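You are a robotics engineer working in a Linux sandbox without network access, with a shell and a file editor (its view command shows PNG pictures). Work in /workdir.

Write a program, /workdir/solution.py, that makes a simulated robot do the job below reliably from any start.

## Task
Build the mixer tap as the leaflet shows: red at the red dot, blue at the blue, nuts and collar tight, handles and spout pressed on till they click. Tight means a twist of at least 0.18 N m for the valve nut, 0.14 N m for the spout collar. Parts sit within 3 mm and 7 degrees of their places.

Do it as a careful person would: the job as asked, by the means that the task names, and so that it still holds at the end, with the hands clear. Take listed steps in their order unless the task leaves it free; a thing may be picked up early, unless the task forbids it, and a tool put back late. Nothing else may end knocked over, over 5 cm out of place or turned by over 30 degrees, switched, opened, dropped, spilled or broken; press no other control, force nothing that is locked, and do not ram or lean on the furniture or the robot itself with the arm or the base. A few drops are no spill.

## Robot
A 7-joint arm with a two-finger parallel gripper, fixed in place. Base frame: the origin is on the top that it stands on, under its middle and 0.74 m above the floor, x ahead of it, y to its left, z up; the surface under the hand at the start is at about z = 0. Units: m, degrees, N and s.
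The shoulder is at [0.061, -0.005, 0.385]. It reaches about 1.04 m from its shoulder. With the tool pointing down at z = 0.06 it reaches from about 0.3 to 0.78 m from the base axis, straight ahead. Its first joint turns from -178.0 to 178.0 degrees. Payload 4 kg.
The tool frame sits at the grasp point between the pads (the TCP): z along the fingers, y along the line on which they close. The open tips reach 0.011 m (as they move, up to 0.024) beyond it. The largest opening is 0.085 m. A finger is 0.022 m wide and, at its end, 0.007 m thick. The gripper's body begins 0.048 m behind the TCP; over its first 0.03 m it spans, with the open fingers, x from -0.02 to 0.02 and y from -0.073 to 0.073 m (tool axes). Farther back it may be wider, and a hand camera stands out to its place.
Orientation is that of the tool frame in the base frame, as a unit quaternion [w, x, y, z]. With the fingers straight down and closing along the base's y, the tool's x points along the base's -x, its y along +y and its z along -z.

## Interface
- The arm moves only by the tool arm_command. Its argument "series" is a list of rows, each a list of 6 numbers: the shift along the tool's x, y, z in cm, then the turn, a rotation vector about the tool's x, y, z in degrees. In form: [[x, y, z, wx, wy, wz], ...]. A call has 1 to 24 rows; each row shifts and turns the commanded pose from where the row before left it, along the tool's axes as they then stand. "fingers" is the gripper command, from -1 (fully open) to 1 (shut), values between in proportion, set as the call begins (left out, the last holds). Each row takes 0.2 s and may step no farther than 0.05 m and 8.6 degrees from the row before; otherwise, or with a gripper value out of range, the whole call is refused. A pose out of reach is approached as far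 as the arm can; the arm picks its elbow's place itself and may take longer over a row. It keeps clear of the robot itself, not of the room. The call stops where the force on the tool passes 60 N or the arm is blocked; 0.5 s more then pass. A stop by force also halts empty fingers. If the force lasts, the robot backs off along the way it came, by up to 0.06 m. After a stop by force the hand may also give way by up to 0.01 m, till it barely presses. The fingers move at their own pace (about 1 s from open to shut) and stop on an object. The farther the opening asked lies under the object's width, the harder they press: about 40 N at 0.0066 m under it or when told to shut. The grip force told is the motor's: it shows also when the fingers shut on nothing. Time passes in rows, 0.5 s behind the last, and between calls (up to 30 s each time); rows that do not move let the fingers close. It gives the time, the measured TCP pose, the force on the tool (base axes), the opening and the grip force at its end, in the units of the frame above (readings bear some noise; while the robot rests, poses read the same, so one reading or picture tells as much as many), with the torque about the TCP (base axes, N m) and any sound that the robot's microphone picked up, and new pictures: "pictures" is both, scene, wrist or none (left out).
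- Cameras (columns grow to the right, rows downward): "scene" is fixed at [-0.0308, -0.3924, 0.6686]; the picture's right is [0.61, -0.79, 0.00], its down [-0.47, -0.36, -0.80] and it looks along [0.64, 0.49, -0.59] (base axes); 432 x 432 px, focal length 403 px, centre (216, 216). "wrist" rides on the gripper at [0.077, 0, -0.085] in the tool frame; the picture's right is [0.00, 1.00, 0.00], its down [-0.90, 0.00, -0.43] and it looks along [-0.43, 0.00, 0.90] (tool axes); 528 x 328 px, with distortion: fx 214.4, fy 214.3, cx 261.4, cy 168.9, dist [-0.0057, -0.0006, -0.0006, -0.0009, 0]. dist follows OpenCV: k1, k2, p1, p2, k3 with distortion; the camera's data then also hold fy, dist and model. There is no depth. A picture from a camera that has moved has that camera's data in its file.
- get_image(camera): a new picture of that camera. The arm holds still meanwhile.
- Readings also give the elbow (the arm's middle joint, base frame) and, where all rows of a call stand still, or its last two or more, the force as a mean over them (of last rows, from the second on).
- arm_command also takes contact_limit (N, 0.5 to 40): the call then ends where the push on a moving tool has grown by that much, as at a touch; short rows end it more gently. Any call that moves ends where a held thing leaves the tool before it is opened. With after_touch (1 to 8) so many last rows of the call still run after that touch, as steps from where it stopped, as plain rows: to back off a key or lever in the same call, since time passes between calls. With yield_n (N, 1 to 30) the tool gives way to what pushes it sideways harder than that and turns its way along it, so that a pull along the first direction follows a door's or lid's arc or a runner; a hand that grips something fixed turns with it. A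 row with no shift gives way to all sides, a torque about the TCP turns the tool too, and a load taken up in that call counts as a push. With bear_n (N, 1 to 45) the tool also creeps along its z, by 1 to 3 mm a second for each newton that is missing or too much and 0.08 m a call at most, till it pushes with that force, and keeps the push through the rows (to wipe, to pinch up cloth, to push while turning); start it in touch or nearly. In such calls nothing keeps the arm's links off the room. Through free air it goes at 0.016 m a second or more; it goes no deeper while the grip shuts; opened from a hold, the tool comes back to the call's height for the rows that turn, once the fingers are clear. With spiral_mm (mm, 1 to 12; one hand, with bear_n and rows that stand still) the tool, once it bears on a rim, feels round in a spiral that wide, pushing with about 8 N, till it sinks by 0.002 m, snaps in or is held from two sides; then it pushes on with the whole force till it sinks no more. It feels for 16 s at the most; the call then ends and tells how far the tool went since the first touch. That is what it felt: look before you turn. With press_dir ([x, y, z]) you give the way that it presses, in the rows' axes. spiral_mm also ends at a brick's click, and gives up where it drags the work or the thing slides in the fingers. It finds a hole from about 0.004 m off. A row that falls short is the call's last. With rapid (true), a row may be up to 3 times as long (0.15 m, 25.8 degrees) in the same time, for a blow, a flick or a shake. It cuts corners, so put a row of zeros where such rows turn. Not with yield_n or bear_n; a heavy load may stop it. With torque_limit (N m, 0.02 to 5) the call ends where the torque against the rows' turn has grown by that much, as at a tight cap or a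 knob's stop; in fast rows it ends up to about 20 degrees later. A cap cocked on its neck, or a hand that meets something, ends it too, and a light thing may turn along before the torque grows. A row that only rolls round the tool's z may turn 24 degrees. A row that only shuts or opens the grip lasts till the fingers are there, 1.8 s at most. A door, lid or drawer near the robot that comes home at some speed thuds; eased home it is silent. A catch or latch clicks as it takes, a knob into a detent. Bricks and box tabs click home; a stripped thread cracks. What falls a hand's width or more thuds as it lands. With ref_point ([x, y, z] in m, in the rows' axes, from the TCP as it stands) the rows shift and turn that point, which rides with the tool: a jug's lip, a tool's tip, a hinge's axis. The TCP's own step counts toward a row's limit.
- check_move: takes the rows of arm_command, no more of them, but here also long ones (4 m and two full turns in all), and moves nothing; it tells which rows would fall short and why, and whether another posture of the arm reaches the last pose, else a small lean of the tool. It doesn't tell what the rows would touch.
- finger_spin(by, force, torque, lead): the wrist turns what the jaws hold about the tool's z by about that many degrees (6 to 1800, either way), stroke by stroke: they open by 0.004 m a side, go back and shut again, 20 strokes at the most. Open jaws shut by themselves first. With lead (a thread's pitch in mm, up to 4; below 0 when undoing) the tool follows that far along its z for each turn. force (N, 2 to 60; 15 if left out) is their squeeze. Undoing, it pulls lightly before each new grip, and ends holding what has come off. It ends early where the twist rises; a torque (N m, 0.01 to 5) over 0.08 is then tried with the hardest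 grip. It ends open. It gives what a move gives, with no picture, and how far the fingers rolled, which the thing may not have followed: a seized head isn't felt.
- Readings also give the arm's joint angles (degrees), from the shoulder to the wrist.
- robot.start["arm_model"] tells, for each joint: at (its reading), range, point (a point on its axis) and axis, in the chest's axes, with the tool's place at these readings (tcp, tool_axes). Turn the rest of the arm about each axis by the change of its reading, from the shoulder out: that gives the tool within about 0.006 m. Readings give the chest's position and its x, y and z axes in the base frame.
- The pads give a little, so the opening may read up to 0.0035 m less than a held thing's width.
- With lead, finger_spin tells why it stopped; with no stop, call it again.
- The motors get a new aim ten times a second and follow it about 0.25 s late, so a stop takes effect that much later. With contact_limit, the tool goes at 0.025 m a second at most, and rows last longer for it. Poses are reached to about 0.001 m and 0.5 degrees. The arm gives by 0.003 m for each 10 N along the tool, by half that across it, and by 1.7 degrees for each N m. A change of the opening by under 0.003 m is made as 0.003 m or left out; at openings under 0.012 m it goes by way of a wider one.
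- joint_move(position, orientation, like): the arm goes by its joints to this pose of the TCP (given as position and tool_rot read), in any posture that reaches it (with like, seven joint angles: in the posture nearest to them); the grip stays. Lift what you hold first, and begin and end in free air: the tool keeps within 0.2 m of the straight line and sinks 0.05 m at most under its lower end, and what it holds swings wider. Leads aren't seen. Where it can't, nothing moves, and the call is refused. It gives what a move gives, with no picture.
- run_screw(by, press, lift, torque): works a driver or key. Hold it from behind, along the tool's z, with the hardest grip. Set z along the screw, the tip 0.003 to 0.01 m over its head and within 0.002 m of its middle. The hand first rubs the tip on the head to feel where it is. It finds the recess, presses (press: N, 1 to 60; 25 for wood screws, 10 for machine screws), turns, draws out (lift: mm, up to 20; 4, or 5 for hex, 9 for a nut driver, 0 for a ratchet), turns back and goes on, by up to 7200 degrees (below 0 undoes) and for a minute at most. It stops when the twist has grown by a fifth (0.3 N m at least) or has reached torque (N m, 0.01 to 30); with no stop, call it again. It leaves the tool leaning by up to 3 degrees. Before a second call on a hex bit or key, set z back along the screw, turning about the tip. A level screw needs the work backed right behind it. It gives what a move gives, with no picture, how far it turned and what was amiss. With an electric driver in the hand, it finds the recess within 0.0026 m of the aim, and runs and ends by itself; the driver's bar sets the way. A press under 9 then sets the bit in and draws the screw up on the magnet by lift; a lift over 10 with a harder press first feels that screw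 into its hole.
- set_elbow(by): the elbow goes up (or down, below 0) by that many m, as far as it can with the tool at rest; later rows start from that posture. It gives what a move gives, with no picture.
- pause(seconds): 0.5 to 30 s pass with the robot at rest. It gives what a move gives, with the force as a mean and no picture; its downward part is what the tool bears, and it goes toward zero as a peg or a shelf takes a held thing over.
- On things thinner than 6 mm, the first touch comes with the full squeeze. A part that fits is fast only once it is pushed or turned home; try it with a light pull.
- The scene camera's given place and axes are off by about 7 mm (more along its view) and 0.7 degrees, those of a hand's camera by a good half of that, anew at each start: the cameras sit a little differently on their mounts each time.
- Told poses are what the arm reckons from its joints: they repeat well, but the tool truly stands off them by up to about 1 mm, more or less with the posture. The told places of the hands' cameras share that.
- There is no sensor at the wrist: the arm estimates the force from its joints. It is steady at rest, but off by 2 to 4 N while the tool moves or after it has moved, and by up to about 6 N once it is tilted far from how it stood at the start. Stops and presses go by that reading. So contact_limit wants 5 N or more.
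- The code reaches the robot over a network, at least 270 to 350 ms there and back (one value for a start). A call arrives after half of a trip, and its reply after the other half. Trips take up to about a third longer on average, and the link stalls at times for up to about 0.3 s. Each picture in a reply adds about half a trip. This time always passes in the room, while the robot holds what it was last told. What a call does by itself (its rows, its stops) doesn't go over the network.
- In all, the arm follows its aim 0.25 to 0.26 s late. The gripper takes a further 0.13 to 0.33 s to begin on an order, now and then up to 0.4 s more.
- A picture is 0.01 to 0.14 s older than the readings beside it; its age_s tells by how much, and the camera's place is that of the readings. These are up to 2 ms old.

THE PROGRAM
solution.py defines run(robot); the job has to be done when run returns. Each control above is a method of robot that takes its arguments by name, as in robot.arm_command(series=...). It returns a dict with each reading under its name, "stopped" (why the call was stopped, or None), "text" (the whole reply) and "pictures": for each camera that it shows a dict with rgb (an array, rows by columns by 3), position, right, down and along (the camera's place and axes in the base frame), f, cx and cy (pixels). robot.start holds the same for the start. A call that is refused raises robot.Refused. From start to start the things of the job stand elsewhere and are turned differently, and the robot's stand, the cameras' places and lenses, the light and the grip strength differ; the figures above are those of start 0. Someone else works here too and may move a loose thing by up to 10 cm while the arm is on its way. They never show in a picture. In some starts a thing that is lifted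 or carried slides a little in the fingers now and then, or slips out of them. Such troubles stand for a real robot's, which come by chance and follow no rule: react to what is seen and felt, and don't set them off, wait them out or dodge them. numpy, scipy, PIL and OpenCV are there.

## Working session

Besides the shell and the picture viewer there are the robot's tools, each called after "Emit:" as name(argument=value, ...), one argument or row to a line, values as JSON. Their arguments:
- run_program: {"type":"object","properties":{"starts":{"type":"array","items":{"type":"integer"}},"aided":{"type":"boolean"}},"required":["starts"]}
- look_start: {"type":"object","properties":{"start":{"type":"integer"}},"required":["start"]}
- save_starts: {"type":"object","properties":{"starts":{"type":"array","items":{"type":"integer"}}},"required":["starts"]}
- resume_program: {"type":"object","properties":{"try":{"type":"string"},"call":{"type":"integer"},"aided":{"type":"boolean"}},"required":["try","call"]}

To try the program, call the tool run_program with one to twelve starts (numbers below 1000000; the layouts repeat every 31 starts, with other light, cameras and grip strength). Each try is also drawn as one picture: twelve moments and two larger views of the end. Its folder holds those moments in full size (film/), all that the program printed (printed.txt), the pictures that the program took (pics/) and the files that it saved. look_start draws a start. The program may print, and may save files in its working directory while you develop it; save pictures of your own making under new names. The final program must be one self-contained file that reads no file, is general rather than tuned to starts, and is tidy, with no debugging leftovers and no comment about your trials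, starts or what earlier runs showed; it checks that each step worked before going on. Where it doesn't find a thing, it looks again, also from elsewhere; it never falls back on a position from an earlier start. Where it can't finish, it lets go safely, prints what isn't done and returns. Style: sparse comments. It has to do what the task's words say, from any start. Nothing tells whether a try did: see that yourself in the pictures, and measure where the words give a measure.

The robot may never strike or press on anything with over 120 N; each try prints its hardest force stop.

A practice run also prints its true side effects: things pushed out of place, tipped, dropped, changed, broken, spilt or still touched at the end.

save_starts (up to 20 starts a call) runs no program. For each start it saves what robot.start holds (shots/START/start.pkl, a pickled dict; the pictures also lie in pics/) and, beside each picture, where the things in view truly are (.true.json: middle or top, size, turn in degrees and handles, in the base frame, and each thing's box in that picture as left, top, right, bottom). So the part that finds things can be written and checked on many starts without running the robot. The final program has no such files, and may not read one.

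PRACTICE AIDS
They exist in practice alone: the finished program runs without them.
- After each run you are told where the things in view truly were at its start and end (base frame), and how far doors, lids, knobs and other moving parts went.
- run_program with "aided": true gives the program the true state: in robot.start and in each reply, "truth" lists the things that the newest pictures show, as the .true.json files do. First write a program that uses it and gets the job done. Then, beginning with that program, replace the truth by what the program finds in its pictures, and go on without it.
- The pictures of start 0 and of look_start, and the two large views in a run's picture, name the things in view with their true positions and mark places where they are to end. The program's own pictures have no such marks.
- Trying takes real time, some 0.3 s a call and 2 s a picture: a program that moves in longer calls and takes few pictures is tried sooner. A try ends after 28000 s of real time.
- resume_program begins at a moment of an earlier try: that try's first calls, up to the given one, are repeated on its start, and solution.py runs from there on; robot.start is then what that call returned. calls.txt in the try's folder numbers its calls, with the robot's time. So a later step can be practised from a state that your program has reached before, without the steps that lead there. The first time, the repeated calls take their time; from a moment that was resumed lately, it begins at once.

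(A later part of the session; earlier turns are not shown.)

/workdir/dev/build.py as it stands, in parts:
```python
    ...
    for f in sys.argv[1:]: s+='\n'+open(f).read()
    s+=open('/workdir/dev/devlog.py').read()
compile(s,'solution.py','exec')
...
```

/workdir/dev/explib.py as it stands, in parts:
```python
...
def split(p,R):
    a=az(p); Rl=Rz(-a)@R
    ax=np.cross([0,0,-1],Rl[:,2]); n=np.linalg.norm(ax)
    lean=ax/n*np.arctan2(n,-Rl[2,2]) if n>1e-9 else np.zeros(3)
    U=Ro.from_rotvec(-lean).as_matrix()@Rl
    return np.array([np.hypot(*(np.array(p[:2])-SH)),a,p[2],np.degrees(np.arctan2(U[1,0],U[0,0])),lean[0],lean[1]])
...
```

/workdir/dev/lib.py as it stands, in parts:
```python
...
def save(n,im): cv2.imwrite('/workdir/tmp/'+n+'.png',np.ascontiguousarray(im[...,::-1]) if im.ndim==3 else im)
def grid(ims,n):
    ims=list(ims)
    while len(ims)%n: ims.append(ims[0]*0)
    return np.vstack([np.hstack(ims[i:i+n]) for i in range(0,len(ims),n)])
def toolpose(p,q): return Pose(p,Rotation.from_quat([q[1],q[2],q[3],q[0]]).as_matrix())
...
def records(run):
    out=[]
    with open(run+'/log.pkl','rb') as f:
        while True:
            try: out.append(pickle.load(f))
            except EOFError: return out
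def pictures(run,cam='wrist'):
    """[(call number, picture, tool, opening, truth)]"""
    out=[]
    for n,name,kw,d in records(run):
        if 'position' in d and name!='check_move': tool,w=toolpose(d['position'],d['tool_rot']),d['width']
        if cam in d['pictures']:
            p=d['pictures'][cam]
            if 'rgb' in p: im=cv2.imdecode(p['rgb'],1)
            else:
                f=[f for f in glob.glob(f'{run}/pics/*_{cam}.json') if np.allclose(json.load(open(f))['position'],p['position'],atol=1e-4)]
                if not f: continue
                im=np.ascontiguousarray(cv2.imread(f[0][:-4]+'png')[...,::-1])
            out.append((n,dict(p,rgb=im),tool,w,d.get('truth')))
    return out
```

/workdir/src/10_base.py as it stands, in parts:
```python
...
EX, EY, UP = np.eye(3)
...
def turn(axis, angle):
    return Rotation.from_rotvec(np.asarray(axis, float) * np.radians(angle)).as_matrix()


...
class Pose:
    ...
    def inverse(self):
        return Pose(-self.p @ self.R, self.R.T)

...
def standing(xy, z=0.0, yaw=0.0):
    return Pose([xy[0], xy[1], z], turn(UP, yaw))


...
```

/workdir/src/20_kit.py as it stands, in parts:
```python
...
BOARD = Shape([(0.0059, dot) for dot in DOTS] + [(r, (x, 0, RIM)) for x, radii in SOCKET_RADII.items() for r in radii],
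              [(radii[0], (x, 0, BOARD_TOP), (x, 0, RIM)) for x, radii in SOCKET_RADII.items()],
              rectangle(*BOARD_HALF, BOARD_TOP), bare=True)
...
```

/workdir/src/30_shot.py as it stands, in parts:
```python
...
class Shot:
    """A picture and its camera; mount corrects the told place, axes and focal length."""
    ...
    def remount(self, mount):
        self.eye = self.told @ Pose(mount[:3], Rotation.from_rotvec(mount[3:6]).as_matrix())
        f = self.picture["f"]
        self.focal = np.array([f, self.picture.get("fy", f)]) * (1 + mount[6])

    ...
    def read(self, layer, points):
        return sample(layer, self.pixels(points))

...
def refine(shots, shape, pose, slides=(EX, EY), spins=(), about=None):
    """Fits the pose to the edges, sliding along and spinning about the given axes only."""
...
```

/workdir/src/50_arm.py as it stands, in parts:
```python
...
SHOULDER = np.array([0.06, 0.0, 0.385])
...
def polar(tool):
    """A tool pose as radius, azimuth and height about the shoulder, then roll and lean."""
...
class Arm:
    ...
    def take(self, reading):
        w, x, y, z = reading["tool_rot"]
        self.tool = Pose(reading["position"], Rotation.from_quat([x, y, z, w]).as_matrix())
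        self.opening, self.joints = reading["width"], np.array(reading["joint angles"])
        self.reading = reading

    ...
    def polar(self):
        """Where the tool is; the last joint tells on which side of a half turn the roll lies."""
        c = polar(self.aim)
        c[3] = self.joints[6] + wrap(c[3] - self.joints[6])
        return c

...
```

```bash
cd /workdir; grep -v "^  #" runs/014_start1/notes.txt | grep -v "^found\|^sight" | cut -c1-200 | sed 's/  */ /g'
```

```text
leaflet [0.6211 0.4941 0. ] 0.6764531039913253
block [0.6996 0.3857 0. ] 0.4788619431091664
spout [0.6985 0.3849 0.006 ] 167.40050493792555 0.464312024572789
mount [ 0.3746 -4.0022 -1.1577 5.4289 3.4265 7.1544 0.9121] [0.5607 0.2807 0. ] -0.005076052779522318
STEP seal -0.075
plan cost 1.1 gap 14.0 [ 0.4128 29.5438 0.0311 -9.5438 0. -0. ] [0. 0. 0.06]
in hand [ 0.0853 -0.1001 30.9998]
plan cost 1.1 gap 14.0 [ 0.51 33.4053 0.106 -123.2617 0.1572 0.1666] [0. 0. 0.06]
board off [ 0.1804 0.2833 -0.2187] 0.73
hold [ 7.6341 -0.7581 0. ] 0.34 0.35 free [ 8.448 -0.8251 -2.3304] 4.1 [0.4856 0.2805 0.0797] TRUE [0.485, 0.279] yaw -19.0 tilt 0 z [0.079, 0.094]
plan cost 1.2 gap 14.0 [ 0.3949 24.0234 0.031 -108.8747 0.1109 0.2005] [0. 0. 0.06]
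plan cost 1.1 gap 14.0 [ 0.5489 47.6044 0.0311 -47.6044 0. -0. ] [0. 0. 0.06]
in hand [ 0.2916 -0.247 31.0987]
plan cost 1.1 gap 14.0 [ 0.5099 33.4298 0.1061 -123.4349 0.2219 0.1281] [0. 0. 0.06]
board off [0.088 0.2061 0.0819] 0.74
hold [-0.2052 -0.2235 0. ] 0.36 0.40 free [-1.5138 -0.1926 1.3331] 1.5 [0.4857 0.2807 0.0804] TRUE [0.485, 0.279] yaw -54.0 tilt 0 z [0.081, 0.095]
lowered -0.2
DONE seal dz 18.7 0.55 TRUE [0.485, 0.28] yaw -54.0 tilt 0 z [0.04, 0.054]
STEP seal 0.075
plan cost 1.1 gap 14.0 [ 0.3946 24.0657 0.0311 -129.1859 0. -0. ] [0. 0. 0.06]
in hand [ 0.6827 -0.29 31.6981]
plan cost 1.1 gap 14.0 [ 0.6405 26.0507 0.1067 -116.1409 0.1537 -0.0516] [0. 0. 0.06]
board off [ 0.2375 -0.2372 0.3438] 0.71
hold [ 7.9806 -0.0341 -0. ] 0.36 0.42 free [ 9.5702 -0.0207 -3.0934] 1.0 [0.6357 0.2807 0.08 ] TRUE [0.635, 0.279] yaw 1.0 tilt 0 z [0.08, 0.094]
plan cost 1.1 gap 14.0 [ 0.5529 43.5985 0.0317 -133.6836 0.131 -0.0955] [0. 0. 0.06]
plan cost 1.1 gap 14.0 [ 0.5516 43.4586 0.0311 -133.2921 0. -0. ] [0. 0. 0.06]
in hand [-0.2029 -0.4987 31.2996]
plan cost 1.1 gap 14.0 [ 0.6399 25.9901 0.1063 -116.1618 0.1085 0.037 ] [0. 0. 0.06]
board off [ 0.1875 -0.1516 0.608 ] 0.73
hold [-0.0193 0.2871 -0. ] 0.36 0.37 free [-1.5043 0.3479 1.5762] 1.3 [0.6358 0.2808 0.0796] TRUE [0.635, 0.279] yaw 10.0 tilt 0 z [0.08, 0.094]
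lowered 0.2
DONE seal dz 18.4 0.56 TRUE [0.634, 0.28] yaw 20.0 tilt 0 z [0.04, 0.054]
STEP red cartridge -0.075
plan cost 1.1 gap 14.0 [ 0.5633 18.6615 0.0583 -18.6615 0. -0. ] [0. 0. 0.06]
in hand [-0.4859 -0.2329 58.5985]
plan cost 1.1 gap 14.0 [ 0.5096 33.3917 0.1206 -123.6259 -0.1911 0.1265] [0. 0. 0.06]
board off [ 0.0567 0.1653 -0.1525] 0.72
hold [ 0.2904 0.104 -0. ] 0.50 0.53 free [-0.5069 0.1371 1.5305] 0.5 [0.4859 0.2809 0.0804] TRUE [0.485, 0.279] yaw 27.0 tilt 0 z [0.08, 0.135]
lowered -0.3
DONE red cartridge dz 0.1 0.62 TRUE [0.486, 0.28] yaw 27.0 tilt 0 z [0.054, 0.108]
STEP blue cartridge 0.075
plan cost 1.1 gap 14.0 [ 0.5061 10.5908 0.0583 -10.5908 0. -0. ] [0. 0. 0.06]
in hand [-0.1754 -0.1882 57.9026]
plan cost 1.1 gap 14.0 [ 0.64 25.9617 0.1199 -115.623 0.2597 -0.2528] [0. 0. 0.06]
board off [ 0.3211 -0.1822 0.1326] 0.67
hold [ 0.1615 -0.2639 -0. ] 0.49 0.51 free [-3.204 -0.218 7.674] 5.1 [0.6354 0.2808 0.0804] TRUE [0.635, 0.279] yaw -51.0 tilt 0 z [0.081, 0.135]
lowered -0.3
DONE blue cartridge dz 1.2 0.69 TRUE [0.635, 0.28] yaw -52.0 tilt 0 z [0.054, 0.108]
STEP nut -0.075
plan cost 1.1 gap 14.0 [ 0.4178 41.8132 0.026 -21.8132 0. -0. ] [0. 0. 0.06]
in hand [ 0.3277 -0.361 25.5021]
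plan cost 1.1 gap 14.0 [ 0.5098 33.466 0.1015 -123.0766 -0.2455 0.0737] [0. 0. 0.06]
board off [-0.0022 0.2847 0.1213] 0.72
hold [-0.6833 0.0438 0. ] 0.67 0.73 free [-0.3905 0.0819 -0.5411] 0.7 [0.4857 0.2797 0.1155] TRUE [0.485, 0.28] yaw 173.0 tilt 0 z [0.115, 0.13]
lowered 0.9
stroke 280 snug False stop False twist -0.07 TRUE [0.485, 0.28] yaw -110.0 tilt 0 z [0.067, 0.081]
stroke 280 snug False stop False twist -0.11 TRUE [0.485, 0.28] yaw -29.0 tilt 0 z [0.066, 0.08]
stroke 224 snug False stop True twist -0.01 TRUE [0.485, 0.28] yaw 106.0 tilt 0 z [0.065, 0.079]
stroke 60 snug True stop False twist 0.08 TRUE [0.485, 0.28] yaw 47.0 tilt 0 z [0.065, 0.079]
stroke 229 snug False stop True twist -0.37 TRUE [0.485, 0.28] yaw -180.0 tilt 0 z [0.064, 0.078]
stroke 9 snug True stop True twist 0.02 TRUE [0.485, 0.28] yaw 171.0 tilt 0 z [0.064, 0.078]
DONE nut dz -1.4 0.72 TRUE [0.485, 0.28] yaw 171.0 tilt 0 z [0.064, 0.078]
STEP nut 0.075
plan cost 2.6 gap 14.0 [ 0.7553 13.8738 0.0271 -3.8738 -0.6756 -9.9772] [0. 0. 0.06]
in hand [-2.8631 0.0364 27.3144]
plan cost 1.2 gap 14.0 [ 0.5709 18.6487 0.0274 -113.9782 -9.0301 4.0507] [0. 0. 0.06]
plan cost 1.1 gap 14.0 [ 0.5699 18.3325 0.026 -123.1447 0. -0. ] [0. 0. 0.06]
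in hand [-0.041 -0.5292 26.2018]
plan cost 1.1 gap 14.0 [ 0.6399 26.018 0.1022 -116.1646 -0.2055 -0.1016] [0. 0. 0.06]
board off [ 0.2289 -0.7404 0.5029] 0.6
hold [ 0.5403 0.4102 -0. ] 0.66 0.71 free [ 0.5011 0.4033 -0.1651] 0.8 [0.6359 0.2807 0.1161] TRUE [0.635, 0.28] yaw 45.0 tilt 0 z [0.116, 0.13]
lowered 0.7
stroke 175 snug False stop False twist -0.03 TRUE [0.635, 0.28] yaw -131.0 tilt 0 z [0.068, 0.082]
stroke 175 snug False stop False twist 0.04 TRUE [0.635, 0.28] yaw 54.0 tilt 0 z [0.067, 0.081]
stroke 175 snug False stop False twist 0.17 TRUE [0.635, 0.28] yaw -122.0 tilt 0 z [0.066, 0.08]
stroke 175 snug False stop False twist 0.16 TRUE [0.635, 0.28] yaw 63.0 tilt 0 z [0.066, 0.08]
stroke 175 snug False stop False twist 0.04 TRUE [0.635, 0.28] yaw -111.0 tilt 0 z [0.065, 0.079]
stroke 175 snug False stop False twist -0.01 TRUE [0.635, 0.28] yaw 73.0 tilt 0 z [0.064, 0.078]
stroke 51 snug False stop True twist -0.04 TRUE [0.635, 0.28] yaw 20.0 tilt 0 z [0.064, 0.078]
stroke 17 snug True stop True twist -0.27 TRUE [0.635, 0.28] yaw 20.0 tilt 0 z [0.064, 0.078]
DONE nut dz 0.6 0.72 TRUE [0.635, 0.28] yaw 20.0 tilt 0 z [0.064, 0.078]
STEP bush 0
plan cost 1.1 gap 14.0 [ 0.5859 11.6242 0.038 -11.6242 0. -0. ] [0. 0. 0.06]
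in hand [-0.7962 -0.4885 38.2982]
plan cost 1.1 gap 14.0 [ 0.5732 29.2468 0.1073 -119.1372 -0.256 0.0118] [0. 0. 0.06]
board off [ 0.1585 -1.0724 0.3002] 0.49
hold [-0.0644 0.0222 0. ] 0.64 0.65 free [-0.1332 0.0065 -0.156 ] 0.5 [0.5605 0.2803 0.0801] TRUE [0.56, 0.28] yaw 90.0 tilt 0 z [0.08, 0.107]
lowered -0.5
DONE bush dz -0.4 0.72 TRUE [0.56, 0.28] yaw 90.0 tilt 0 z [0.047, 0.074]
STEP collar 0
plan cost 1.1 gap 14.0 [ 0.624 42.3336 0.0256 -2.3336 0. -0. ] [0. 0. 0.06]
in hand [-0.6008 -0.3922 25.9004]
plan cost 1.1 gap 14.0 [ 0.5733 29.2462 0.1019 -119.3732 -0.0869 -0.0747] [0. 0. 0.06]
board off [-0.2571 -0.7148 0.1976] 0.44
hold [-0.5845 0.3005 -0. ] 0.37 0.44 free [-0.6987 0.3035 -0.0139] 0.5 [0.5607 0.2808 0.0833] TRUE [0.56, 0.281] yaw 37.0 tilt 0 z [0.084, 0.098]
lowered 0.2
stroke 130 snug False stop False twist 0.03 TRUE [0.56, 0.28] yaw -83.0 tilt 0 z [0.068, 0.082]
stroke 130 snug False stop False twist 0.04 TRUE [0.56, 0.28] yaw 147.0 tilt 0 z [0.068, 0.082]
stroke 130 snug False stop True twist -0.02 TRUE [0.56, 0.28] yaw 17.0 tilt 0 z [0.067, 0.081]
stroke 60 snug True stop False twist 0.00 TRUE [0.56, 0.28] yaw -43.0 tilt 0 z [0.067, 0.081]
stroke 130 snug False stop False twist 0.05 TRUE [0.56, 0.28] yaw -172.0 tilt 0 z [0.066, 0.08]
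stroke 130 snug False stop False twist 0.05 TRUE [0.56, 0.28] yaw 58.0 tilt 0 z [0.066, 0.08]
stroke 130 snug False stop False twist 0.06 TRUE [0.56, 0.28] yaw -72.0 tilt 0 z [0.065, 0.079]
stroke 130 snug False stop False twist 0.05 TRUE [0.56, 0.28] yaw 158.0 tilt 0 z [0.065, 0.079]
stroke 114 snug False stop True twist -0.15 TRUE [0.56, 0.28] yaw 52.0 tilt 0 z [0.064, 0.078]
stroke 6 snug True stop True twist 0.07 TRUE [0.56, 0.28] yaw 47.0 tilt 0 z [0.064, 0.078]
DONE collar dz -0.2 0.58 TRUE [0.56, 0.28] yaw 47.0 tilt 0 z [0.064, 0.078]
STEP shroud -0.075
plan cost 1.1 gap 14.0 [ 0.4883 18.5807 0.0299 -18.5807 0. -0. ] [0. 0. 0.06]
in hand [ 0.4453 -0.6778 29.7997]
plan cost 1.1 gap 14.0 [ 0.5097 33.4864 0.0978 -123.6061 -0.0322 0.1588] [0. 0. 0.06]
board off [-0.2269 -0.7412 -0.2414] 0.44
hold [-0.09 0.5417 -0. ] 0.56 0.58 free [ 0.0265 0.5307 -0.2095] 0.1 [0.486 0.2806 0.1164] TRUE [0.485, 0.28] yaw 11.0 tilt 0 z [0.116, 0.143]
lowered 0.0
DONE shroud dz 0.2 0.33 TRUE [0.485, 0.28] yaw 11.0 tilt 0 z [0.06, 0.087]
STEP shroud 0.075
plan cost 1.1 gap 14.0 [ 0.6533 12.6271 0.0299 -12.6271 0. -0. ] [0. 0. 0.06]
in hand [ 0.3438 -0.3298 30.1015]
plan cost 1.1 gap 14.0 [ 0.6403 26.0398 0.0981 -115.8157 -0.1532 -0.0529] [0. 0. 0.06]
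board off [ 0.0803 -0.7003 0.9103] 0.41
hold [-0.7363 0.1206 -0. ] 0.43 0.57 free [-0.2328 0.0092 -0.8116] 0.3 [0.6351 0.28 0.116 ] TRUE [0.635, 0.28] yaw -81.0 tilt 0 z [0.116, 0.143]
lowered 0.2
DONE shroud dz 0.7 0.32 TRUE [0.635, 0.281] yaw -81.0 tilt 0 z [0.06, 0.087]
STEP red handle -0.075
plan cost 1.1 gap 14.0 [ 0.4683 49.3258 0.0307 56.625 0. -0. ] [0. 0. 0.06]
in hand [-0.449 -0.3657 31.2008]
plan cost 1.4 gap 14.0 [ 0.5097 33.3337 0.1302 -78.3659 0.1516 0.1719] [0. 0. 0.06]
board off [ 0.0696 -0.4321 0.5902] 0.34
hold [ 0.4802 -0.1969 0. ] 0.70 0.74 free [ 0.5954 -0.2002 0.0718] 0.7 [0.4858 0.2805 0.1164] TRUE [0.486, 0.279] yaw 90.0 tilt 0 z [0.116, 0.144]
lowered 0.0
DONE red handle dz -1.4 0.55 TRUE [0.485, 0.279] yaw 88.0 tilt 0 z [0.09, 0.118]
STEP blue handle 0.075
plan cost 2.9 gap 14.0 [ 0.7747 20.0744 0.0305 -37.8036 -12.2591 -15.8023] [0. 0. 0.06]
in hand [-6.3713 -0.2934 30.7718]
plan cost 1.1 gap 14.0 [ 0.546 17.6121 0.0311 -107.1238 -19.0468 5.9023] [0. 0. 0.06]
plan cost 1.1 gap 14.0 [ 0.5461 17.1733 0.0307 -17.0695 0. -0. ] [0. 0. 0.06]
in hand [-0.1474 -0.5093 30.9975]
plan cost 1.4 gap 14.0 [ 0.6402 25.9708 0.13 -70.6287 -0.1298 0.3183] [0. 0. 0.06]
board off [ 0.5223 -0.9875 0.7805] 0.52
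hold [-0.7522 0.2645 -0. ] 0.63 0.70 free [-0.3751 0.2791 -0.2363] 0.7 [0.6362 0.28 0.1161] TRUE [0.635, 0.28] yaw 91.0 tilt 1 z [0.116, 0.144]
lowered -0.1
DONE blue handle dz 0.4 0.49 TRUE [0.635, 0.279] yaw 90.0 tilt 0 z [0.09, 0.118]
STEP spout 0
plan cost 2.7 gap 14.0 [ 0.7438 31.2153 0.1282 -43.8148 -6.9233 -7.2158] [0. 0. 0.06]
TROUBLE the spout is not where it was
TROUBLE out of reach
leaflet [0.6213 0.4938 0. ] 0.8476326715589106
block [0.7024 0.386 0. ] 0.6139569958436852
spout [0.7024 0.3851 0.006 ] 24.108507661167266 0.014286236374710654
leaflet [0.6213 0.494 0. ] 0.8203282078630074
block [0.7026 0.3861 0. ] 0.6090435267757034
spout [0.7031 0.3852 0.006 ] -13.793120889684529 0.02373929478546377
leaflet [0.6212 0.494 0. ] 0.8562069494136472
block [0.7025 0.3862 0. ] 0.6099079854111544
spout [0.7029 0.3853 0.006 ] 25.631750451029983 0.0032401589371902056
TROUBLE no spout is to be seen
cpu 52
```

View /workdir/runs/014_start1/film.png

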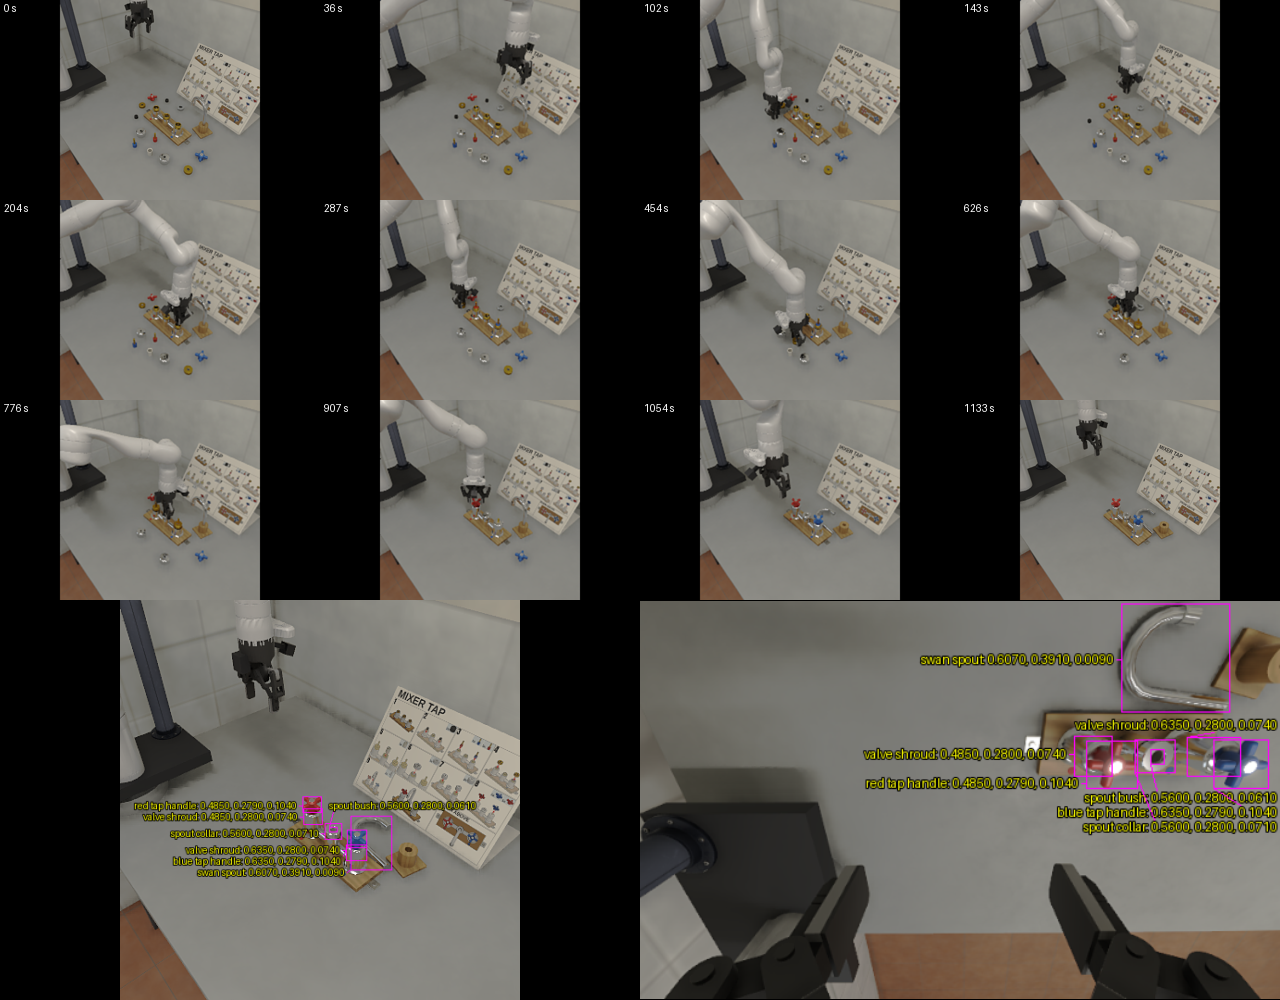

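```bash
cd /workdir && sed -n '/^STEP spout/,$p' runs/014_start1/notes.txt | head -32 | cut -c1-300; echo; awk '/^STEP nut/{c++} c==1' runs/014_start1/notes.txt | sed -n '/^lowered/,$p' | grep -v get_i | cut -c1-150 | sed 's/arm_c series=//'; grep -c . runs/014_start1/notes.txt; grep "bear_n" runs/014_start1/notes.txt | sed 's/press_d=[^]]*]//' | cut -c1-200
```

```text
STEP spout 0
  #545 check series=12  every row is in reach
plan cost 2.7 gap 14.0 [  0.7438  31.2153   0.1282 -43.8148  -6.9233  -7.2158] [0.   0.   0.06]
  #546 arm_c series=9 fingers=0.294 986.4 [0.6959,0.3859,0.187] [-1.1,-0.5,-0.4] 0.03 0.1 tz -0.08 j[26,75,-49,27,56,82,-59] 
  #547 get_i camera=wrist  
sight spout [0.6941 0.3855 0.006 ] [-4.4836  0.5593  0.    ] 167 0.56 TRUE [0.654, 0.394] yaw -103.0 tilt 1 z [0.006, 0.173]
  #548 arm_c series=4 contact=8 990.5 [0.6916,0.3867,0.1265] [-0.3,0.4,1.3] 0.03 0.0 tz 0.1 j[24,78,-50,32,58,76,-63] 
  #549 get_i camera=wrist  
sight spout [0.6958 0.3852 0.006 ] [ 1.7386 -0.3357  0.    ] 167 0.83 TRUE [0.654, 0.394] yaw -103.0 tilt 1 z [0.006, 0.173]
  #550 arm_c series=2 992.5 [0.6931,0.3853,0.1281] [-1.2,-0.9,0.7] 0.03 0.1 tz 0.09 j[24,78,-49,32,58,76,-63] 
  #551 arm_c series=1 fingers=0.906 994.2 [0.6932,0.3853,0.1285] [-1.1,-1.0,0.8] 0.016 43.9 tz 0.08 j[24,78,-49,32,58,76,-63] 
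  #552 get_i camera=wrist  
sight spout [0.693  0.3858 0.006 ] [-2.8009  0.6155  0.    ] 167 0.14 TRUE [0.654, 0.394] yaw -103.0 tilt 1 z [0.006, 0.173]
TROUBLE the spout is not where it was
  #553 get_i camera=wrist  
  #554 get_i camera=scene  
  #555 arm_c series=15 fingers=-1.0 997.9 [0.6924,0.3853,0.2999] [-1.2,0.7,0.4] 0.0853 0.0 tz -0.06 j[34,73,-47,1,54,99,-46] out of reach, approached as far as the arm can: row 4 (row 4: joint 4 at its end (1 is at the shoulder); short by 0.01 m and 0.0 degrees) | heard: thud
TROUBLE out of reach
  #556 get_i camera=wrist  
  #557 get_i camera=scene  
  #558 arm_c series=12 fingers=-1.0 1003.0 [0.3108,0.2805,0.3091] [0.8,0.1,1.1] 0.0853 0.0 tz -0.1 j[22,19,-33,107,12,58,-151] 
  #559 get_i camera=wrist  
  #560 arm_c series=6 fingers=-1.0 1005.7 [0.3114,0.1214,0.3108] [0.4,-0.8,0.6] 0.0853 0.0 tz -0.12 j[-3,5,-30,122,3,54,-119] 
  #561 get_i camera=wrist  
  #562 arm_c series=9 fingers=-1.0 1009.0 [0.5611,0.1207,0.3098] [0.0,-0.6,-0.3] 0.0853 0.1 tz -0.02 j[-1,35,-24,80,15,69,-115] 
  #563 get_i camera=wrist  
  #564 arm_c series=6 fingers=-1.0 1011.8 [0.7213,0.1067,0.3098] [-0.6,-0.5,-0.9] 0.0853 0.1 tz -0.01 j[5,59,-19,29,16,93,-104] 
  #565 get_i camera=wrist  
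  #566 arm_c series=5 fingers=-1.0 1014.3 [0.6871,0.2342,0.3102] [0.8,-0.3,-0.7] 0.0853 0.0 tz -0.15 j[16,59,-20,30,17,92,-116] 
  #567 get_i camera=wrist  
  #568 arm_c series=7 fingers=-1.0 1017.2 [0.5604,0.3205,0.3102] [0.3,-0.9,0.6] 0.0853 0.1 tz -0.05 j[23,45,-22,60,16,78,-132] 
  #569 get_i camera=wrist  

lowered 0.9
  #178 1 fingers=-0.153 307.8 [0.4854,0.2806,0.0943] [-1.6,-0.7,0.8] 0.0496 0.0 tz 0.13 j[59,57,44,94,-49,50,-84] 
  #179 13 312.4 [0.486,0.2809,0.0943] [-0.3,-1.5,0.1] 0.0496 0.0 tz -0.06 j[6,62,-50,92,57,54,107] 
  #180 1 fingers=1.0 314.1 [0.4855,0.2805,0.0939] [-1.0,-2.3,1.0] 0.0351 43.6 tz -0.06 j[6,62,-49,92,57,54,107] 
  #181 24 torque_=0.25 323.0 [0.4851,0.2808,0.0931] [0.5,-0.6,-0.3] 0.0351 43.6 tz -0.1 j[44,51,18,94,-22,39,-112] 
  #182 2 325.1 [0.4851,0.2808,0.0932] [2.4,1.0,-0.3] 0.0351 44.1 tz -0.07 j[44,51,18,94,-22,39,-112] 
  #183 1 fingers=-0.082 327.3 [0.4845,0.2803,0.094] [0.0,-0.4,0.1] 0.0461 0.1 tz -0.03 j[44,51,18,94,-22,39,-112] 
stroke 280 snug False stop False twist -0.07 TRUE [0.485, 0.28] yaw -110.0 tilt 0 z [0.067, 0.081]
  #185 13 332.8 [0.4868,0.2812,0.0933] [-0.6,-1.4,1.4] 0.0461 0.0 tz -0.04 j[0,73,-68,92,72,68,99] 
  #186 2 334.1 [0.4856,0.2808,0.0931] [-1.2,-0.7,0.8] 0.0461 0.1 tz 0.02 j[0,73,-67,92,72,68,99] 
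  #187 1 fingers=1.0 335.8 [0.4851,0.2802,0.0927] [-0.9,-0.6,0.7] 0.0356 43.9 tz 0.07 j[0,73,-67,92,72,68,98] 
  #188 24 torque_=0.25 342.3 [0.4853,0.2805,0.092] [-0.6,0.2,1.2] 0.0356 44.4 tz -0.03 j[25,51,-14,93,18,38,-144] 
  #189 2 344.4 [0.4853,0.2805,0.092] [-0.4,0.7,-1.2] 0.0356 44.2 tz -0.02 j[25,51,-14,93,18,38,-144] 
  #190 1 fingers=-0.082 346.7 [0.4853,0.2802,0.0923] [-0.5,-0.8,0.7] 0.0463 0.1 tz 0.08 j[25,51,-14,93,18,38,-144] 
stroke 280 snug False stop False twist -0.11 TRUE [0.485, 0.28] yaw -29.0 tilt 0 z [0.066, 0.08]
  #192 13 352.8 [0.4852,0.2806,0.0923] [-1.0,-0.6,0.9] 0.0463 0.0 tz -0.09 j[-1,74,-68,92,73,69,99] 
  #193 1 fingers=1.0 355.1 [0.4847,0.2803,0.0926] [-0.3,-0.4,1.6] 0.036 43.6 tz -0.14 j[-1,74,-68,92,73,69,99] 
  #194 24 torque_=0.25 363.2 [0.4857,0.28,0.0916] [0.5,-1.2,1.1] 0.036 43.8 tz -0.03 j[16,55,-30,93,36,42,-103] stopped in row 21: the to
  #195 2 364.5 [0.4857,0.28,0.0916] [-0.5,-1.1,1.1] 0.036 43.1 tz -0.03 j[16,55,-30,93,37,42,-103] 
  #196 1 fingers=-0.082 366.0 [0.4857,0.28,0.0916] [-0.7,-0.9,1.0] 0.0461 0.1 tz -0.02 j[16,55,-30,93,37,42,-103] 
stroke 224 snug False stop True twist -0.01 TRUE [0.485, 0.28] yaw 106.0 tilt 0 z [0.065, 0.079]
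  #198 11 371.1 [0.4857,0.2812,0.0904] [-0.8,-1.5,2.1] 0.0461 0.0 tz 0.04 j[-1,74,-69,92,73,69,99] 
  #199 2 372.4 [0.4861,0.2806,0.0913] [-0.2,-0.5,1.4] 0.0461 0.1 tz 0.06 j[-1,74,-68,92,74,69,98] 
  #200 1 fingers=1.0 374.6 [0.4859,0.2803,0.091] [-0.6,-1.3,1.7] 0.0349 44.6 tz 0.07 j[-1,74,-68,92,73,69,98] 
  #201 24 torque_=0.36 380.2 [0.4857,0.2796,0.0907] [-2.7,-2.9,2.7] 0.0349 43.4 tz -0.03 j[1,69,-62,92,68,63,41] 
  #202 2 381.5 [0.4857,0.2795,0.0907] [-2.6,-2.6,2.0] 0.0349 43.4 tz -0.05 j[1,69,-62,92,68,63,41] 
  #203 1 fingers=-0.082 383.0 [0.4859,0.2806,0.0912] [0.3,0.0,0.6] 0.0461 0.2 tz -0.11 j[1,69,-62,92,68,63,41] 
stroke 60 snug True stop False twist 0.08 TRUE [0.485, 0.28] yaw 47.0 tilt 0 z [0.065, 0.079]
  #205 3 385.6 [0.4862,0.2805,0.0907] [0.4,-0.3,-0.1] 0.0461 0.0 tz 0.03 j[-1,75,-70,92,75,70,98] 
  #206 2 386.9 [0.4853,0.2811,0.0903] [0.7,-0.8,1.7] 0.0461 0.1 tz 0.06 j[-1,75,-70,92,75,70,98] 
  #207 2 388.2 [0.486,0.2807,0.0905] [-0.5,-0.3,0.9] 0.0461 0.0 tz -0.01 j[-1,75,-70,92,74,70,98] 
  #208 1 fingers=1.0 390.4 [0.486,0.2803,0.0903] [-0.4,-0.2,1.0] 0.0349 43.9 tz 0.01 j[-1,75,-70,92,74,70,98] 
  #209 24 torque_=0.25 395.9 [0.4854,0.2804,0.0898] [-1.1,-1.2,0.5] 0.0349 43.8 tz -0.44 j[13,56,-34,92,41,44,-111] stopped in row 21: th
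  #210 2 397.1 [0.4854,0.2804,0.0897] [0.9,-1.4,0.2] 0.0349 44.3 tz -0.05 j[13,56,-34,92,42,44,-111] 
  #211 1 fingers=-0.082 398.6 [0.485,0.2809,0.0897] [-0.3,-0.5,0.4] 0.0461 0.1 tz -0.07 j[13,56,-34,92,42,44,-111] 
stroke 229 snug False stop True twist -0.37 TRUE [0.485, 0.28] yaw -180.0 tilt 0 z [0.064, 0.078]
  #213 11 404.0 [0.4857,0.2803,0.0898] [0.2,-0.7,-0.5] 0.0461 0.0 tz -0.09 j[-1,76,-71,92,75,71,98] 
  #214 2 405.3 [0.4855,0.2805,0.0899] [-0.2,-0.3,2.2] 0.0461 0.1 tz -0.06 j[-1,75,-71,92,76,71,97] 
  #215 2 406.6 [0.4859,0.2817,0.0902] [0.1,-0.6,2.1] 0.0461 0.1 tz 0.06 j[-1,75,-71,92,75,71,98] 
  #216 2 407.9 [0.4857,0.2803,0.0903] [-0.3,0.3,0.3] 0.0461 0.1 tz -0.05 j[-1,75,-71,92,75,71,98] 
  #217 1 fingers=1.0 410.1 [0.4858,0.2802,0.0902] [-0.5,0.1,0.8] 0.036 42.4 tz -0.07 j[-1,75,-71,92,75,71,98] 
  #218 24 torque_=0.36 412.1 [0.4857,0.2801,0.0901] [0.1,0.4,2.0] 0.036 42.2 tz 0.01 j[-1,75,-70,92,74,70,89] stopped in row 5: the torqu
  #219 2 413.4 [0.4857,0.2801,0.0901] [0.4,0.2,2.6] 0.036 42.2 tz -0.05 j[-1,75,-70,92,74,70,89] 
  #220 1 fingers=-0.082 414.9 [0.4857,0.2801,0.0901] [0.1,0.2,1.6] 0.0461 0.0 tz -0.01 j[-1,75,-70,92,74,70,89] 
stroke 9 snug True stop True twist 0.02 TRUE [0.485, 0.28] yaw 171.0 tilt 0 z [0.064, 0.078]
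  #222 2 416.8 [0.4864,0.2803,0.1483] [-0.8,0.3,0.3] 0.0461 0.0 tz -0.02 j[-2,70,-74,90,69,75,92] 
DONE nut dz -1.4 0.72 TRUE [0.485, 0.28] yaw 171.0 tilt 0 z [0.064, 0.078]
853
  #501 arm_c series=8 bear_n=15  915.9 [0.4856,0.2805,0.142] [-3.7,-4.2,17.8] 0.0 34.3 tz -0.1 j[5,58,-52,91,52,58,-118] heard: snap
  #541 arm_c series=8 bear_n=15  978.9 [0.637,0.2822,0.1417] [-1.9,-1.1,14.6] 0.0 33.2 tz -0.11 j[8,69,-52,57,50,73,-96] 
  #542 arm_c series=8 bear_n=25  981.4 [0.6358,0.2813,0.1421] [-10.4,-6.7,26.4] 0.0 34.1 tz -0.13 j[8,69,-51,57,50,73,-95] heard: snap
```

```bash
cd /workdir && git add -A src dev >/dev/null 2>&1; git commit -qm first 2>/dev/null; cat > tmp/t.py <<'E'
import sys; sys.path.insert(0,'/workdir/dev')
from lib import *
r='runs/014_start1'
P=pictures(r)
D=[]
for n,p,tool,w,t in P:
    c=tool.inverse()@Pose(p['position'],np.c_[p['right'],p['down'],p['along']]); D.append(np.r_[c.p*1e3,Rotation.from_matrix(c.R).as_rotvec(degrees=True)])
D=np.array(D);print(D.mean(0),D.std(0),D[0])
R=records(r)
E=np.array([np.r_[d['elbow'],d['joint angles'][2],polar(toolpose(d['position'],d['tool_rot']))[[0,1,3]],n] for n,name,kw,d in R if 'elbow' in d])
for e in E[::14]: print('#%d'%e[-1],'z %.2f side %.2f'%(e[2],(turn(UP,-e[5])@(e[:3]-SHOULDER))[1]),'j3 %d roll %d'%(e[3],e[6]),end=' | ')
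m=np.array([0.3746,-4.0022,-1.1577,5.4289,3.4265,7.1544,0.9121])/1e3
want=[l for l in open(r+'/notes.txt').read().split('\n')]
ims=[]
ns=[int(want[i-1-(want[i].startswith('hold'))].split()[0][1:]) for i in range(len(want)) if want[i].startswith(('hold','DONE','sight spout'))]
for n,p,tool,w,t in P:
    if n in ns:
        im=cv2.resize(p['rgb'][88:308,150:370],None,fx=1,fy=1); cv2.putText(im,str(n),(2,12),0,.45,(255,255,0)); ims.append(im)
save('a',grid(ims,8))
E
python tmp/t.py
```

```text
[ 77.6023  -1.6459 -83.9803 -19.9579 -19.9821  88.3548] [0.2913 0.2681 0.3062 0.0807 0.0779 0.0603] [ 77.5962  -1.8876 -83.8038 -19.987  -20.0391  88.2922]
#0 z 0.78 side -0.01 j3 -4 roll 122 | #26 z 0.71 side 0.00 j3 3 roll 59 | #53 z 0.63 side 0.14 j3 44 roll -123 | #73 z 0.62 side 0.07 j3 23 roll -47 | #95 z 0.55 side 0.11 j3 43 roll -116 | #116 z 0.55 side 0.11 j3 44 roll -115 | #141 z 0.63 side 0.07 j3 19 roll -10 | #162 z 0.64 side 0.03 j3 9 roll -22 | #180 z 0.58 side -0.18 j3 -49 roll 149 | #196 z 0.63 side -0.11 j3 -29 roll -73 | #213 z 0.49 side -0.24 j3 -71 roll 150 | #234 z 0.58 side -0.07 j3 -30 roll -113 | #254 z 0.55 side -0.10 j3 -34 roll -116 | #270 z 0.48 side -0.15 j3 -60 roll 24 | #285 z 0.54 side -0.10 j3 -34 roll -150 | #301 z 0.54 side -0.11 j3 -37 roll -150 | #318 z 0.51 side -0.15 j3 -64 roll 8 | #339 z 0.57 side -0.14 j3 -43 roll -118 | #360 z 0.49 side -0.20 j3 -67 roll 34 | #375 z 0.56 side -0.15 j3 -45 roll -94 | #391 z 0.52 side -0.19 j3 -60 roll -24 | #407 z 0.56 side -0.16 j3 -48 roll -94 | #423 z 0.56 side -0.15 j3 -46 roll -95 | #443 z 0.52 side -0.21 j3 -54 roll -18 | #466 z 0.48 side -0.14 j3 -58 roll -12 | #486 z 0.46 side -0.25 j3 -67 roll 56 | #505 z 0.46 side -0.05 j3 -46 roll -37 | #527 z 0.54 side -0.19 j3 -57 roll -23 | #543 z 0.54 side -0.13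 j3 -51 roll -70 | #573 z 0.57 side -0.08 j3 -55 roll 69 | #600 z 0.58 side -0.07 j3 -47 roll 59 | #628 z 0.71 side -0.13 j3 -50 roll 29 | 
```

View /workdir/tmp/a.png

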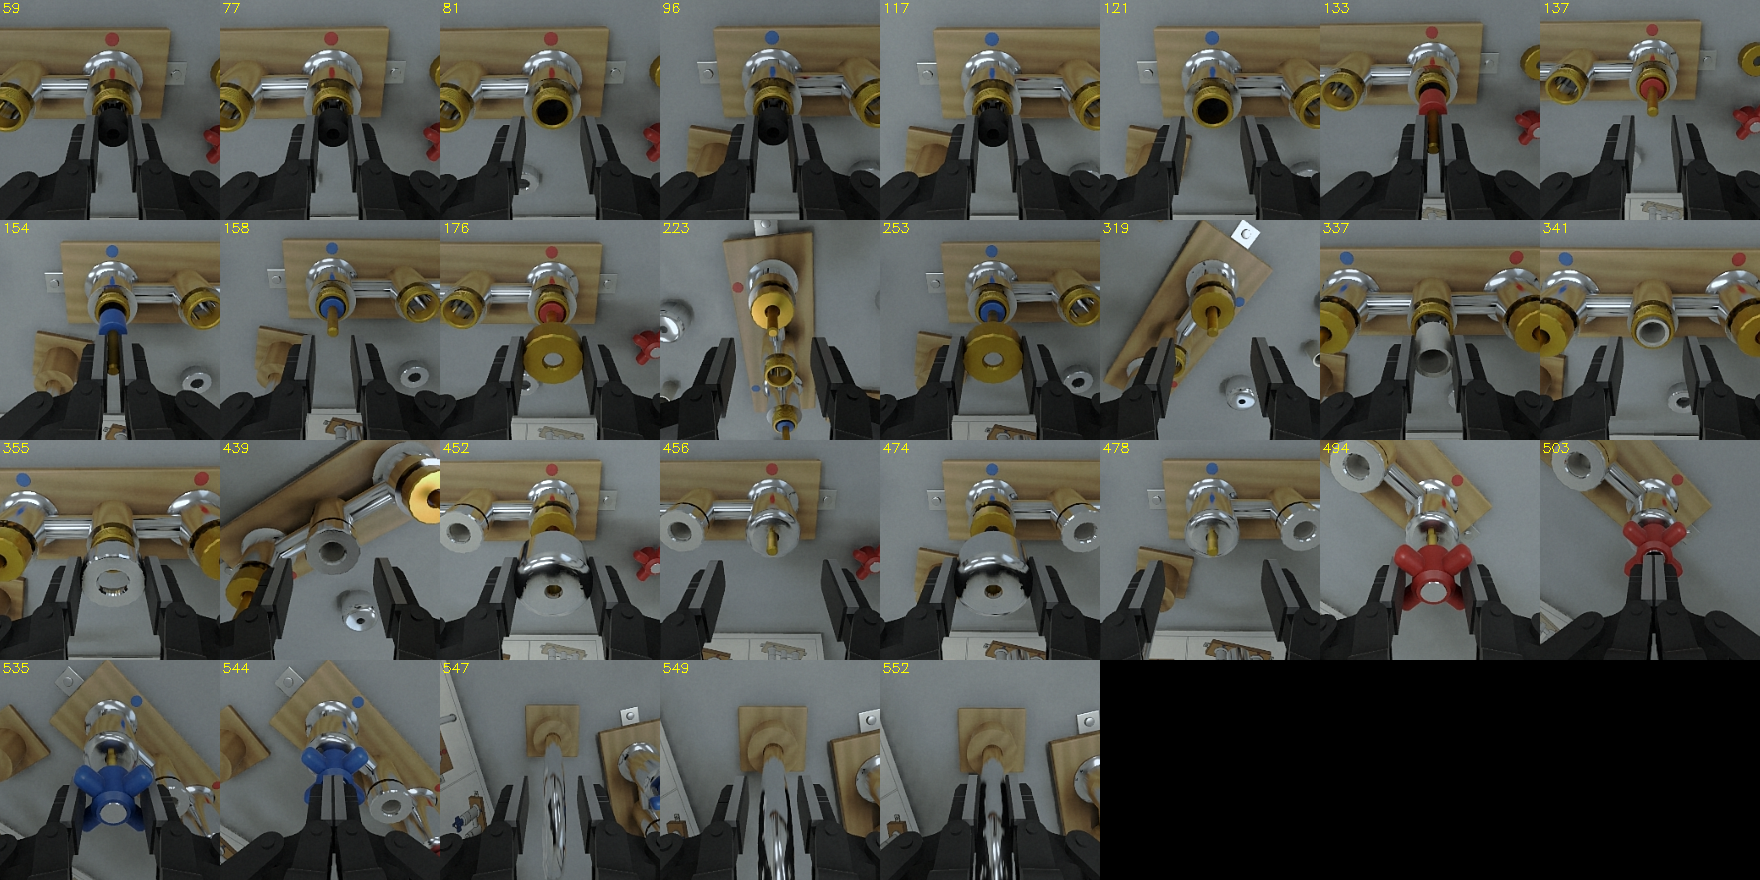

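```bash
cd /workdir && cat > tmp/t.py <<'E'
import sys; sys.path.insert(0,'/workdir/dev')
from lib import *
r='runs/014_start1'
P=pictures(r)
m=np.array([0.3746,-4.0022,-1.1577,5.4289,3.4265,7.1544,0.9121])/1e3
C=Pose(np.array([77.6023,-1.6459,-83.9803])/1e3,Rotation.from_rotvec([-19.9579,-19.9821,88.3548],degrees=True).as_matrix())
board=standing((0.5607,0.2807),0,0)
O=[]
for n,p,tool,w,t in P:
    if n>135 or np.linalg.norm(tool.p-board.p)>0.25: continue
    s=Shot(p,m,tool,w); a=refine([s],BOARD,board,(EX,EY,UP)).p-board.p
    told=s.told
    s.told=tool@C; s.remount(m); b=refine([s],BOARD,board,(EX,EY,UP)).p-board.p
    print(n,a*1e3,b*1e3,((told@C.inverse()).p-tool.p)*1e3); O.append(np.r_[a,b]*1e3)
print(np.std(O,0))
print(np.std([((Pose(p['position'],np.c_[p['right'],p['down'],p['along']])@C.inverse()).p-tool.p)*1e3 for n,p,tool,w,t in P],0))
R=records(r); d=[]
for a,b in zip(R,R[1:]):
    if b[1]=='arm_command' and a[1]=='arm_command' and np.abs(b[2]['series']).max()<1e-6 and 'bear_n' not in b[2]: d.append((np.array(b[3]['position'])-a[3]['position'])*1e3)
print(np.round(d,1).tolist())
X=[]
for n in range(31):
    d=pickle.load(open(f'shots/{n}/start.pkl','rb'));p=d['pictures']['wrist']
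    c=toolpose(d['position'],d['tool_rot']).inverse()@Pose(p['position'],np.c_[p['right'],p['down'],p['along']]); X.append(np.r_[c.p*1e3,Rotation.from_matrix(c.R).as_rotvec(degrees=True)])
print(np.mean(X,0),np.std(X,0))
E
python tmp/t.py
```

```text
27 [-0.1932  0.0939  0.8067] [-0.0196 -0.215   1.1449] [-0.5499  0.4491 -0.5343]
29 [-0.0878  0.3818  0.0068] [-0.318   0.8905  0.2161] [ 0.2377 -0.2851 -0.1952]
31 [ 0.1948 -0.1603 -0.2014] [0.393  0.6261 0.5132] [-0.1396 -0.5842 -0.6107]
33 [-0.2215  0.3577 -0.1988] [-0.2726  0.1897  0.0019] [-0.1272  0.1217 -0.174 ]
35 [ 0.0824 -0.287  -0.0728] [-0.1332 -0.235  -0.1921] [ 0.0278 -0.1311  0.278 ]
37 [ 0.2375  0.239  -0.1015] [-0.0149  0.126  -0.1498] [ 0.056   0.1638 -0.0171]
39 [-0.0183 -0.0414 -0.0409] [ 0.0446 -0.0534  0.3106] [ 0.0169 -0.0153 -0.3005]
41 [ 0.0554 -0.2933  0.3661] [-0.0728 -0.3921  0.3907] [-0.0464 -0.0231  0.0963]
44 [ 0.1331 -0.1995  0.7784] [ 0.344  -0.4703  0.68  ] [-0.3524  0.2382  0.0696]
46 [-0.1364 -0.3901  0.6376] [-0.0661 -0.2587  0.7787] [-0.0488 -0.1761 -0.2411]
50 [-0.0429 -0.4286  0.6214] [ 0.0283 -0.279   0.561 ] [-0.0387 -0.2294 -0.0505]
59 [ 0.1643  0.2699 -0.2199] [0.1144 0.1629 0.0539] [ 0.0869  0.0494 -0.2216]
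68 [-0.7263  1.0037  0.3673] [-0.6802  0.8829  0.4627] [-0.1354  0.0103 -0.0432]
70 [-3.1413 -1.5111 -3.0956] [-5.2157 -3.5867 -5.7915] [-0.0168 -0.0822  0.128 ]
72 [-2.156  -0.5104 -1.8362] [-4.2671 -2.5483 -4.4994] [-0.0168 -0.1637 -0.1721]
77 [0.0728 0.192  0.0817] [-0.0548  0.0524 -0.1676] [0.1261 0.0376 0.2708]
81 [0.0412 0.2299 0.138 ] [ 0.1763  0.4404 -0.1007] [-0.1481 -0.0516  0.1735]
84 [-0.0558 -2.3741  1.1146] [-0.1053 -2.8486  0.3674] [-0.0369  0.5245  0.3801]
86 [ 0.4065 -0.6465 -0.8379] [ 0.3254 -0.74   -1.0112] [ 0.0481 -0.0123  0.1382]
89 [ 0.3488 -0.7343 -0.988 ] [ 0.3963 -0.8499 -1.1423] [-0.0819 -0.0817  0.2008]
96 [ 0.2253 -0.2507  0.3474] [ 0.0783 -0.1     0.1387] [ 0.1408 -0.1003  0.2681]
105 [-0.5406  0.2159  0.1166] [-0.4879  0.334  -0.099 ] [0.053  0.0783 0.1867]
107 [-0.4613  0.0403 -0.196 ] [-0.2811 -0.1036 -0.1578] [-0.0436  0.1752  0.0976]
109 [-0.1976 -0.4025  1.1645] [-0.5371  0.0037 -0.553 ] [0.0867 0.0969 0.0055]
117 [ 0.1741 -0.1654  0.6113] [ 0.3204 -0.0612  0.0683] [-0.1358 -0.0804  0.5369]
121 [ 0.2174 -0.224   0.3053] [-0.3949 -0.0698  0.0939] [ 0.5943 -0.1515  0.2572]
124 [ 0.4057 -0.3279  0.6331] [ 0.7798  0.0737 -0.2086] [-0.4945 -0.0921  1.025 ]
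126 [ 0.5549 -0.4892  0.7888] [ 1.0617 -0.0244  0.8867] [-0.4995 -0.4288 -0.0861]
128 [ 0.6378 -0.4273  0.851 ] [ 0.5976 -0.3873  0.7545] [ 0.0485 -0.0104  0.1748]
133 [ 0.0411  0.1525 -0.1523] [ 0.2408  0.3016 -0.1198] [-0.0797 -0.1217  0.076 ]
[0.7445 0.5953 0.8568 1.259  0.9868 1.4151]
[0.2463 0.2712 0.2972]
[[-0.4, 0.2, -0.1], [-0.1, 0.0, 0.0], [0.0, 0.1, 0.2], [-0.1, 0.0, 0.1], [0.1, 0.2, 0.0], [0.1, 0.0, 0.4], [0.0, 0.1, 0.0], [-0.2, 0.0, -0.3], [-0.1, -1.4, -0.1], [-0.3, 0.0, -0.1], [0.0, 0.0, -0.1], [-0.5, -0.4, -0.4], [0.0, 0.0, 0.1], [-0.6, -0.5, 0.8], [-0.5, -0.6, -0.4], [0.0, 0.0, 0.0], [0.0, -0.3, 0.3], [-0.5, -0.3, 0.3], [0.0, 0.0, 0.0], [0.0, 0.0, 0.0], [-0.2, -0.3, -0.3], [0.0, -0.1, 0.0], [0.2, 1.1, 0.5], [0.0, -0.4, -0.2], [0.0, 0.0, -0.1], [-0.4, 0.5, 0.0], [0.1, -0.1, -0.1], [0.0, 0.0, 0.0], [0.0, 0.0, 0.0], [0.1, 0.0, 0.4], [-0.2, 1.5, -0.2], [0.1, 0.0, 0.4], [0.0, 0.0, -0.1], [-0.1, -0.1, 0.0], [0.0, 0.0, 0.0], [1.1, 1.3, 0.7], [0.0, 0.1, 0.0], [0.1, 0.0, 0.0], [0.2, 0.7, 0.4], [0.0, -0.1, 0.4], [0.0, 0.0, 0.0], [0.3, 0.1, 0.5], [-0.1, 0.2, 0.5], [0.0, 0.0, 0.0], [1.0, -0.1, 0.1], [-0.4, 0.1, -0.2], [0.0, 0.1, 0.0], [1.0, 0.8, 1.1], [-0.3, 0.4, -0.1], [0.0, 0.0, 0.0], [0.8, 1.1, 0.8], [-0.2, 0.3, 0.4], [0.0, 0.0, -0.1], [0.0, 0.0, -0.1], [-0.1, 0.0, 0.6], [0.0, 0.0, 0.0], [0.0, 0.0, -0.1], [0.0, -0.1, 0.0], [0.2, -0.1, 0.5], [0.1, 1.3, 1.2], [-0.5, 0.4, 0.4], [0.0, 0.0, 0.0], [0.4, 1.7, 0.4], [0.0, -0.2, 0.5], [0.0, 0.0, 0.0], [0.4, 1.0, -0.1], [-0.4, 0.0, 0.4], [0.0, 0.0, 0.0], [0.0, 0.0, 0.0], [-0.2, 0.0, 0.1], [0.0, 0.0, 0.0], [-0.1, 0.0, -0.1], [-0.3, -0.1, 0.3], [0.0, 0.0, 0.0], [0.4, 0.3, -0.1], [-0.5, -0.2, -0.5], [0.0, 0.0, 0.0], [0.5, -0.4, 0.6], [-0.2, 0.0, 0.1], [0.0, 0.0, 0.0], [-0.2, 1.5, -0.2], [-0.2, 0.3, 0.7], [0.0, 0.0, 0.0], [0.7,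 0.7, 0.1], [-0.1, -0.1, 0.0], [0.0, 0.0, 0.0], [1.3, -1.3, -0.1], [-0.3, 0.0, -0.3], [0.0, 0.0, 0.0], [-0.1, 0.0, -0.1], [0.0, 0.1, 0.0], [-0.5, 0.4, -0.4], [-0.1, 0.0, -0.1], [0.1, 0.0, 0.2], [0.1, -1.2, 0.1], [-0.3, 0.2, -0.2], [-0.1, 0.2, 1.0], [0.0, -0.1, -0.1], [0.0, -0.1, 0.0], [0.1, -0.3, -0.1], [-0.1, -0.5, 0.8], [0.1, 0.0, 0.4]]
[ 77.6544  -1.7174 -83.9407 -19.9902 -19.998   88.3526] [0.1433 0.1685 0.1343 0.071  0.0743 0.0638]
```

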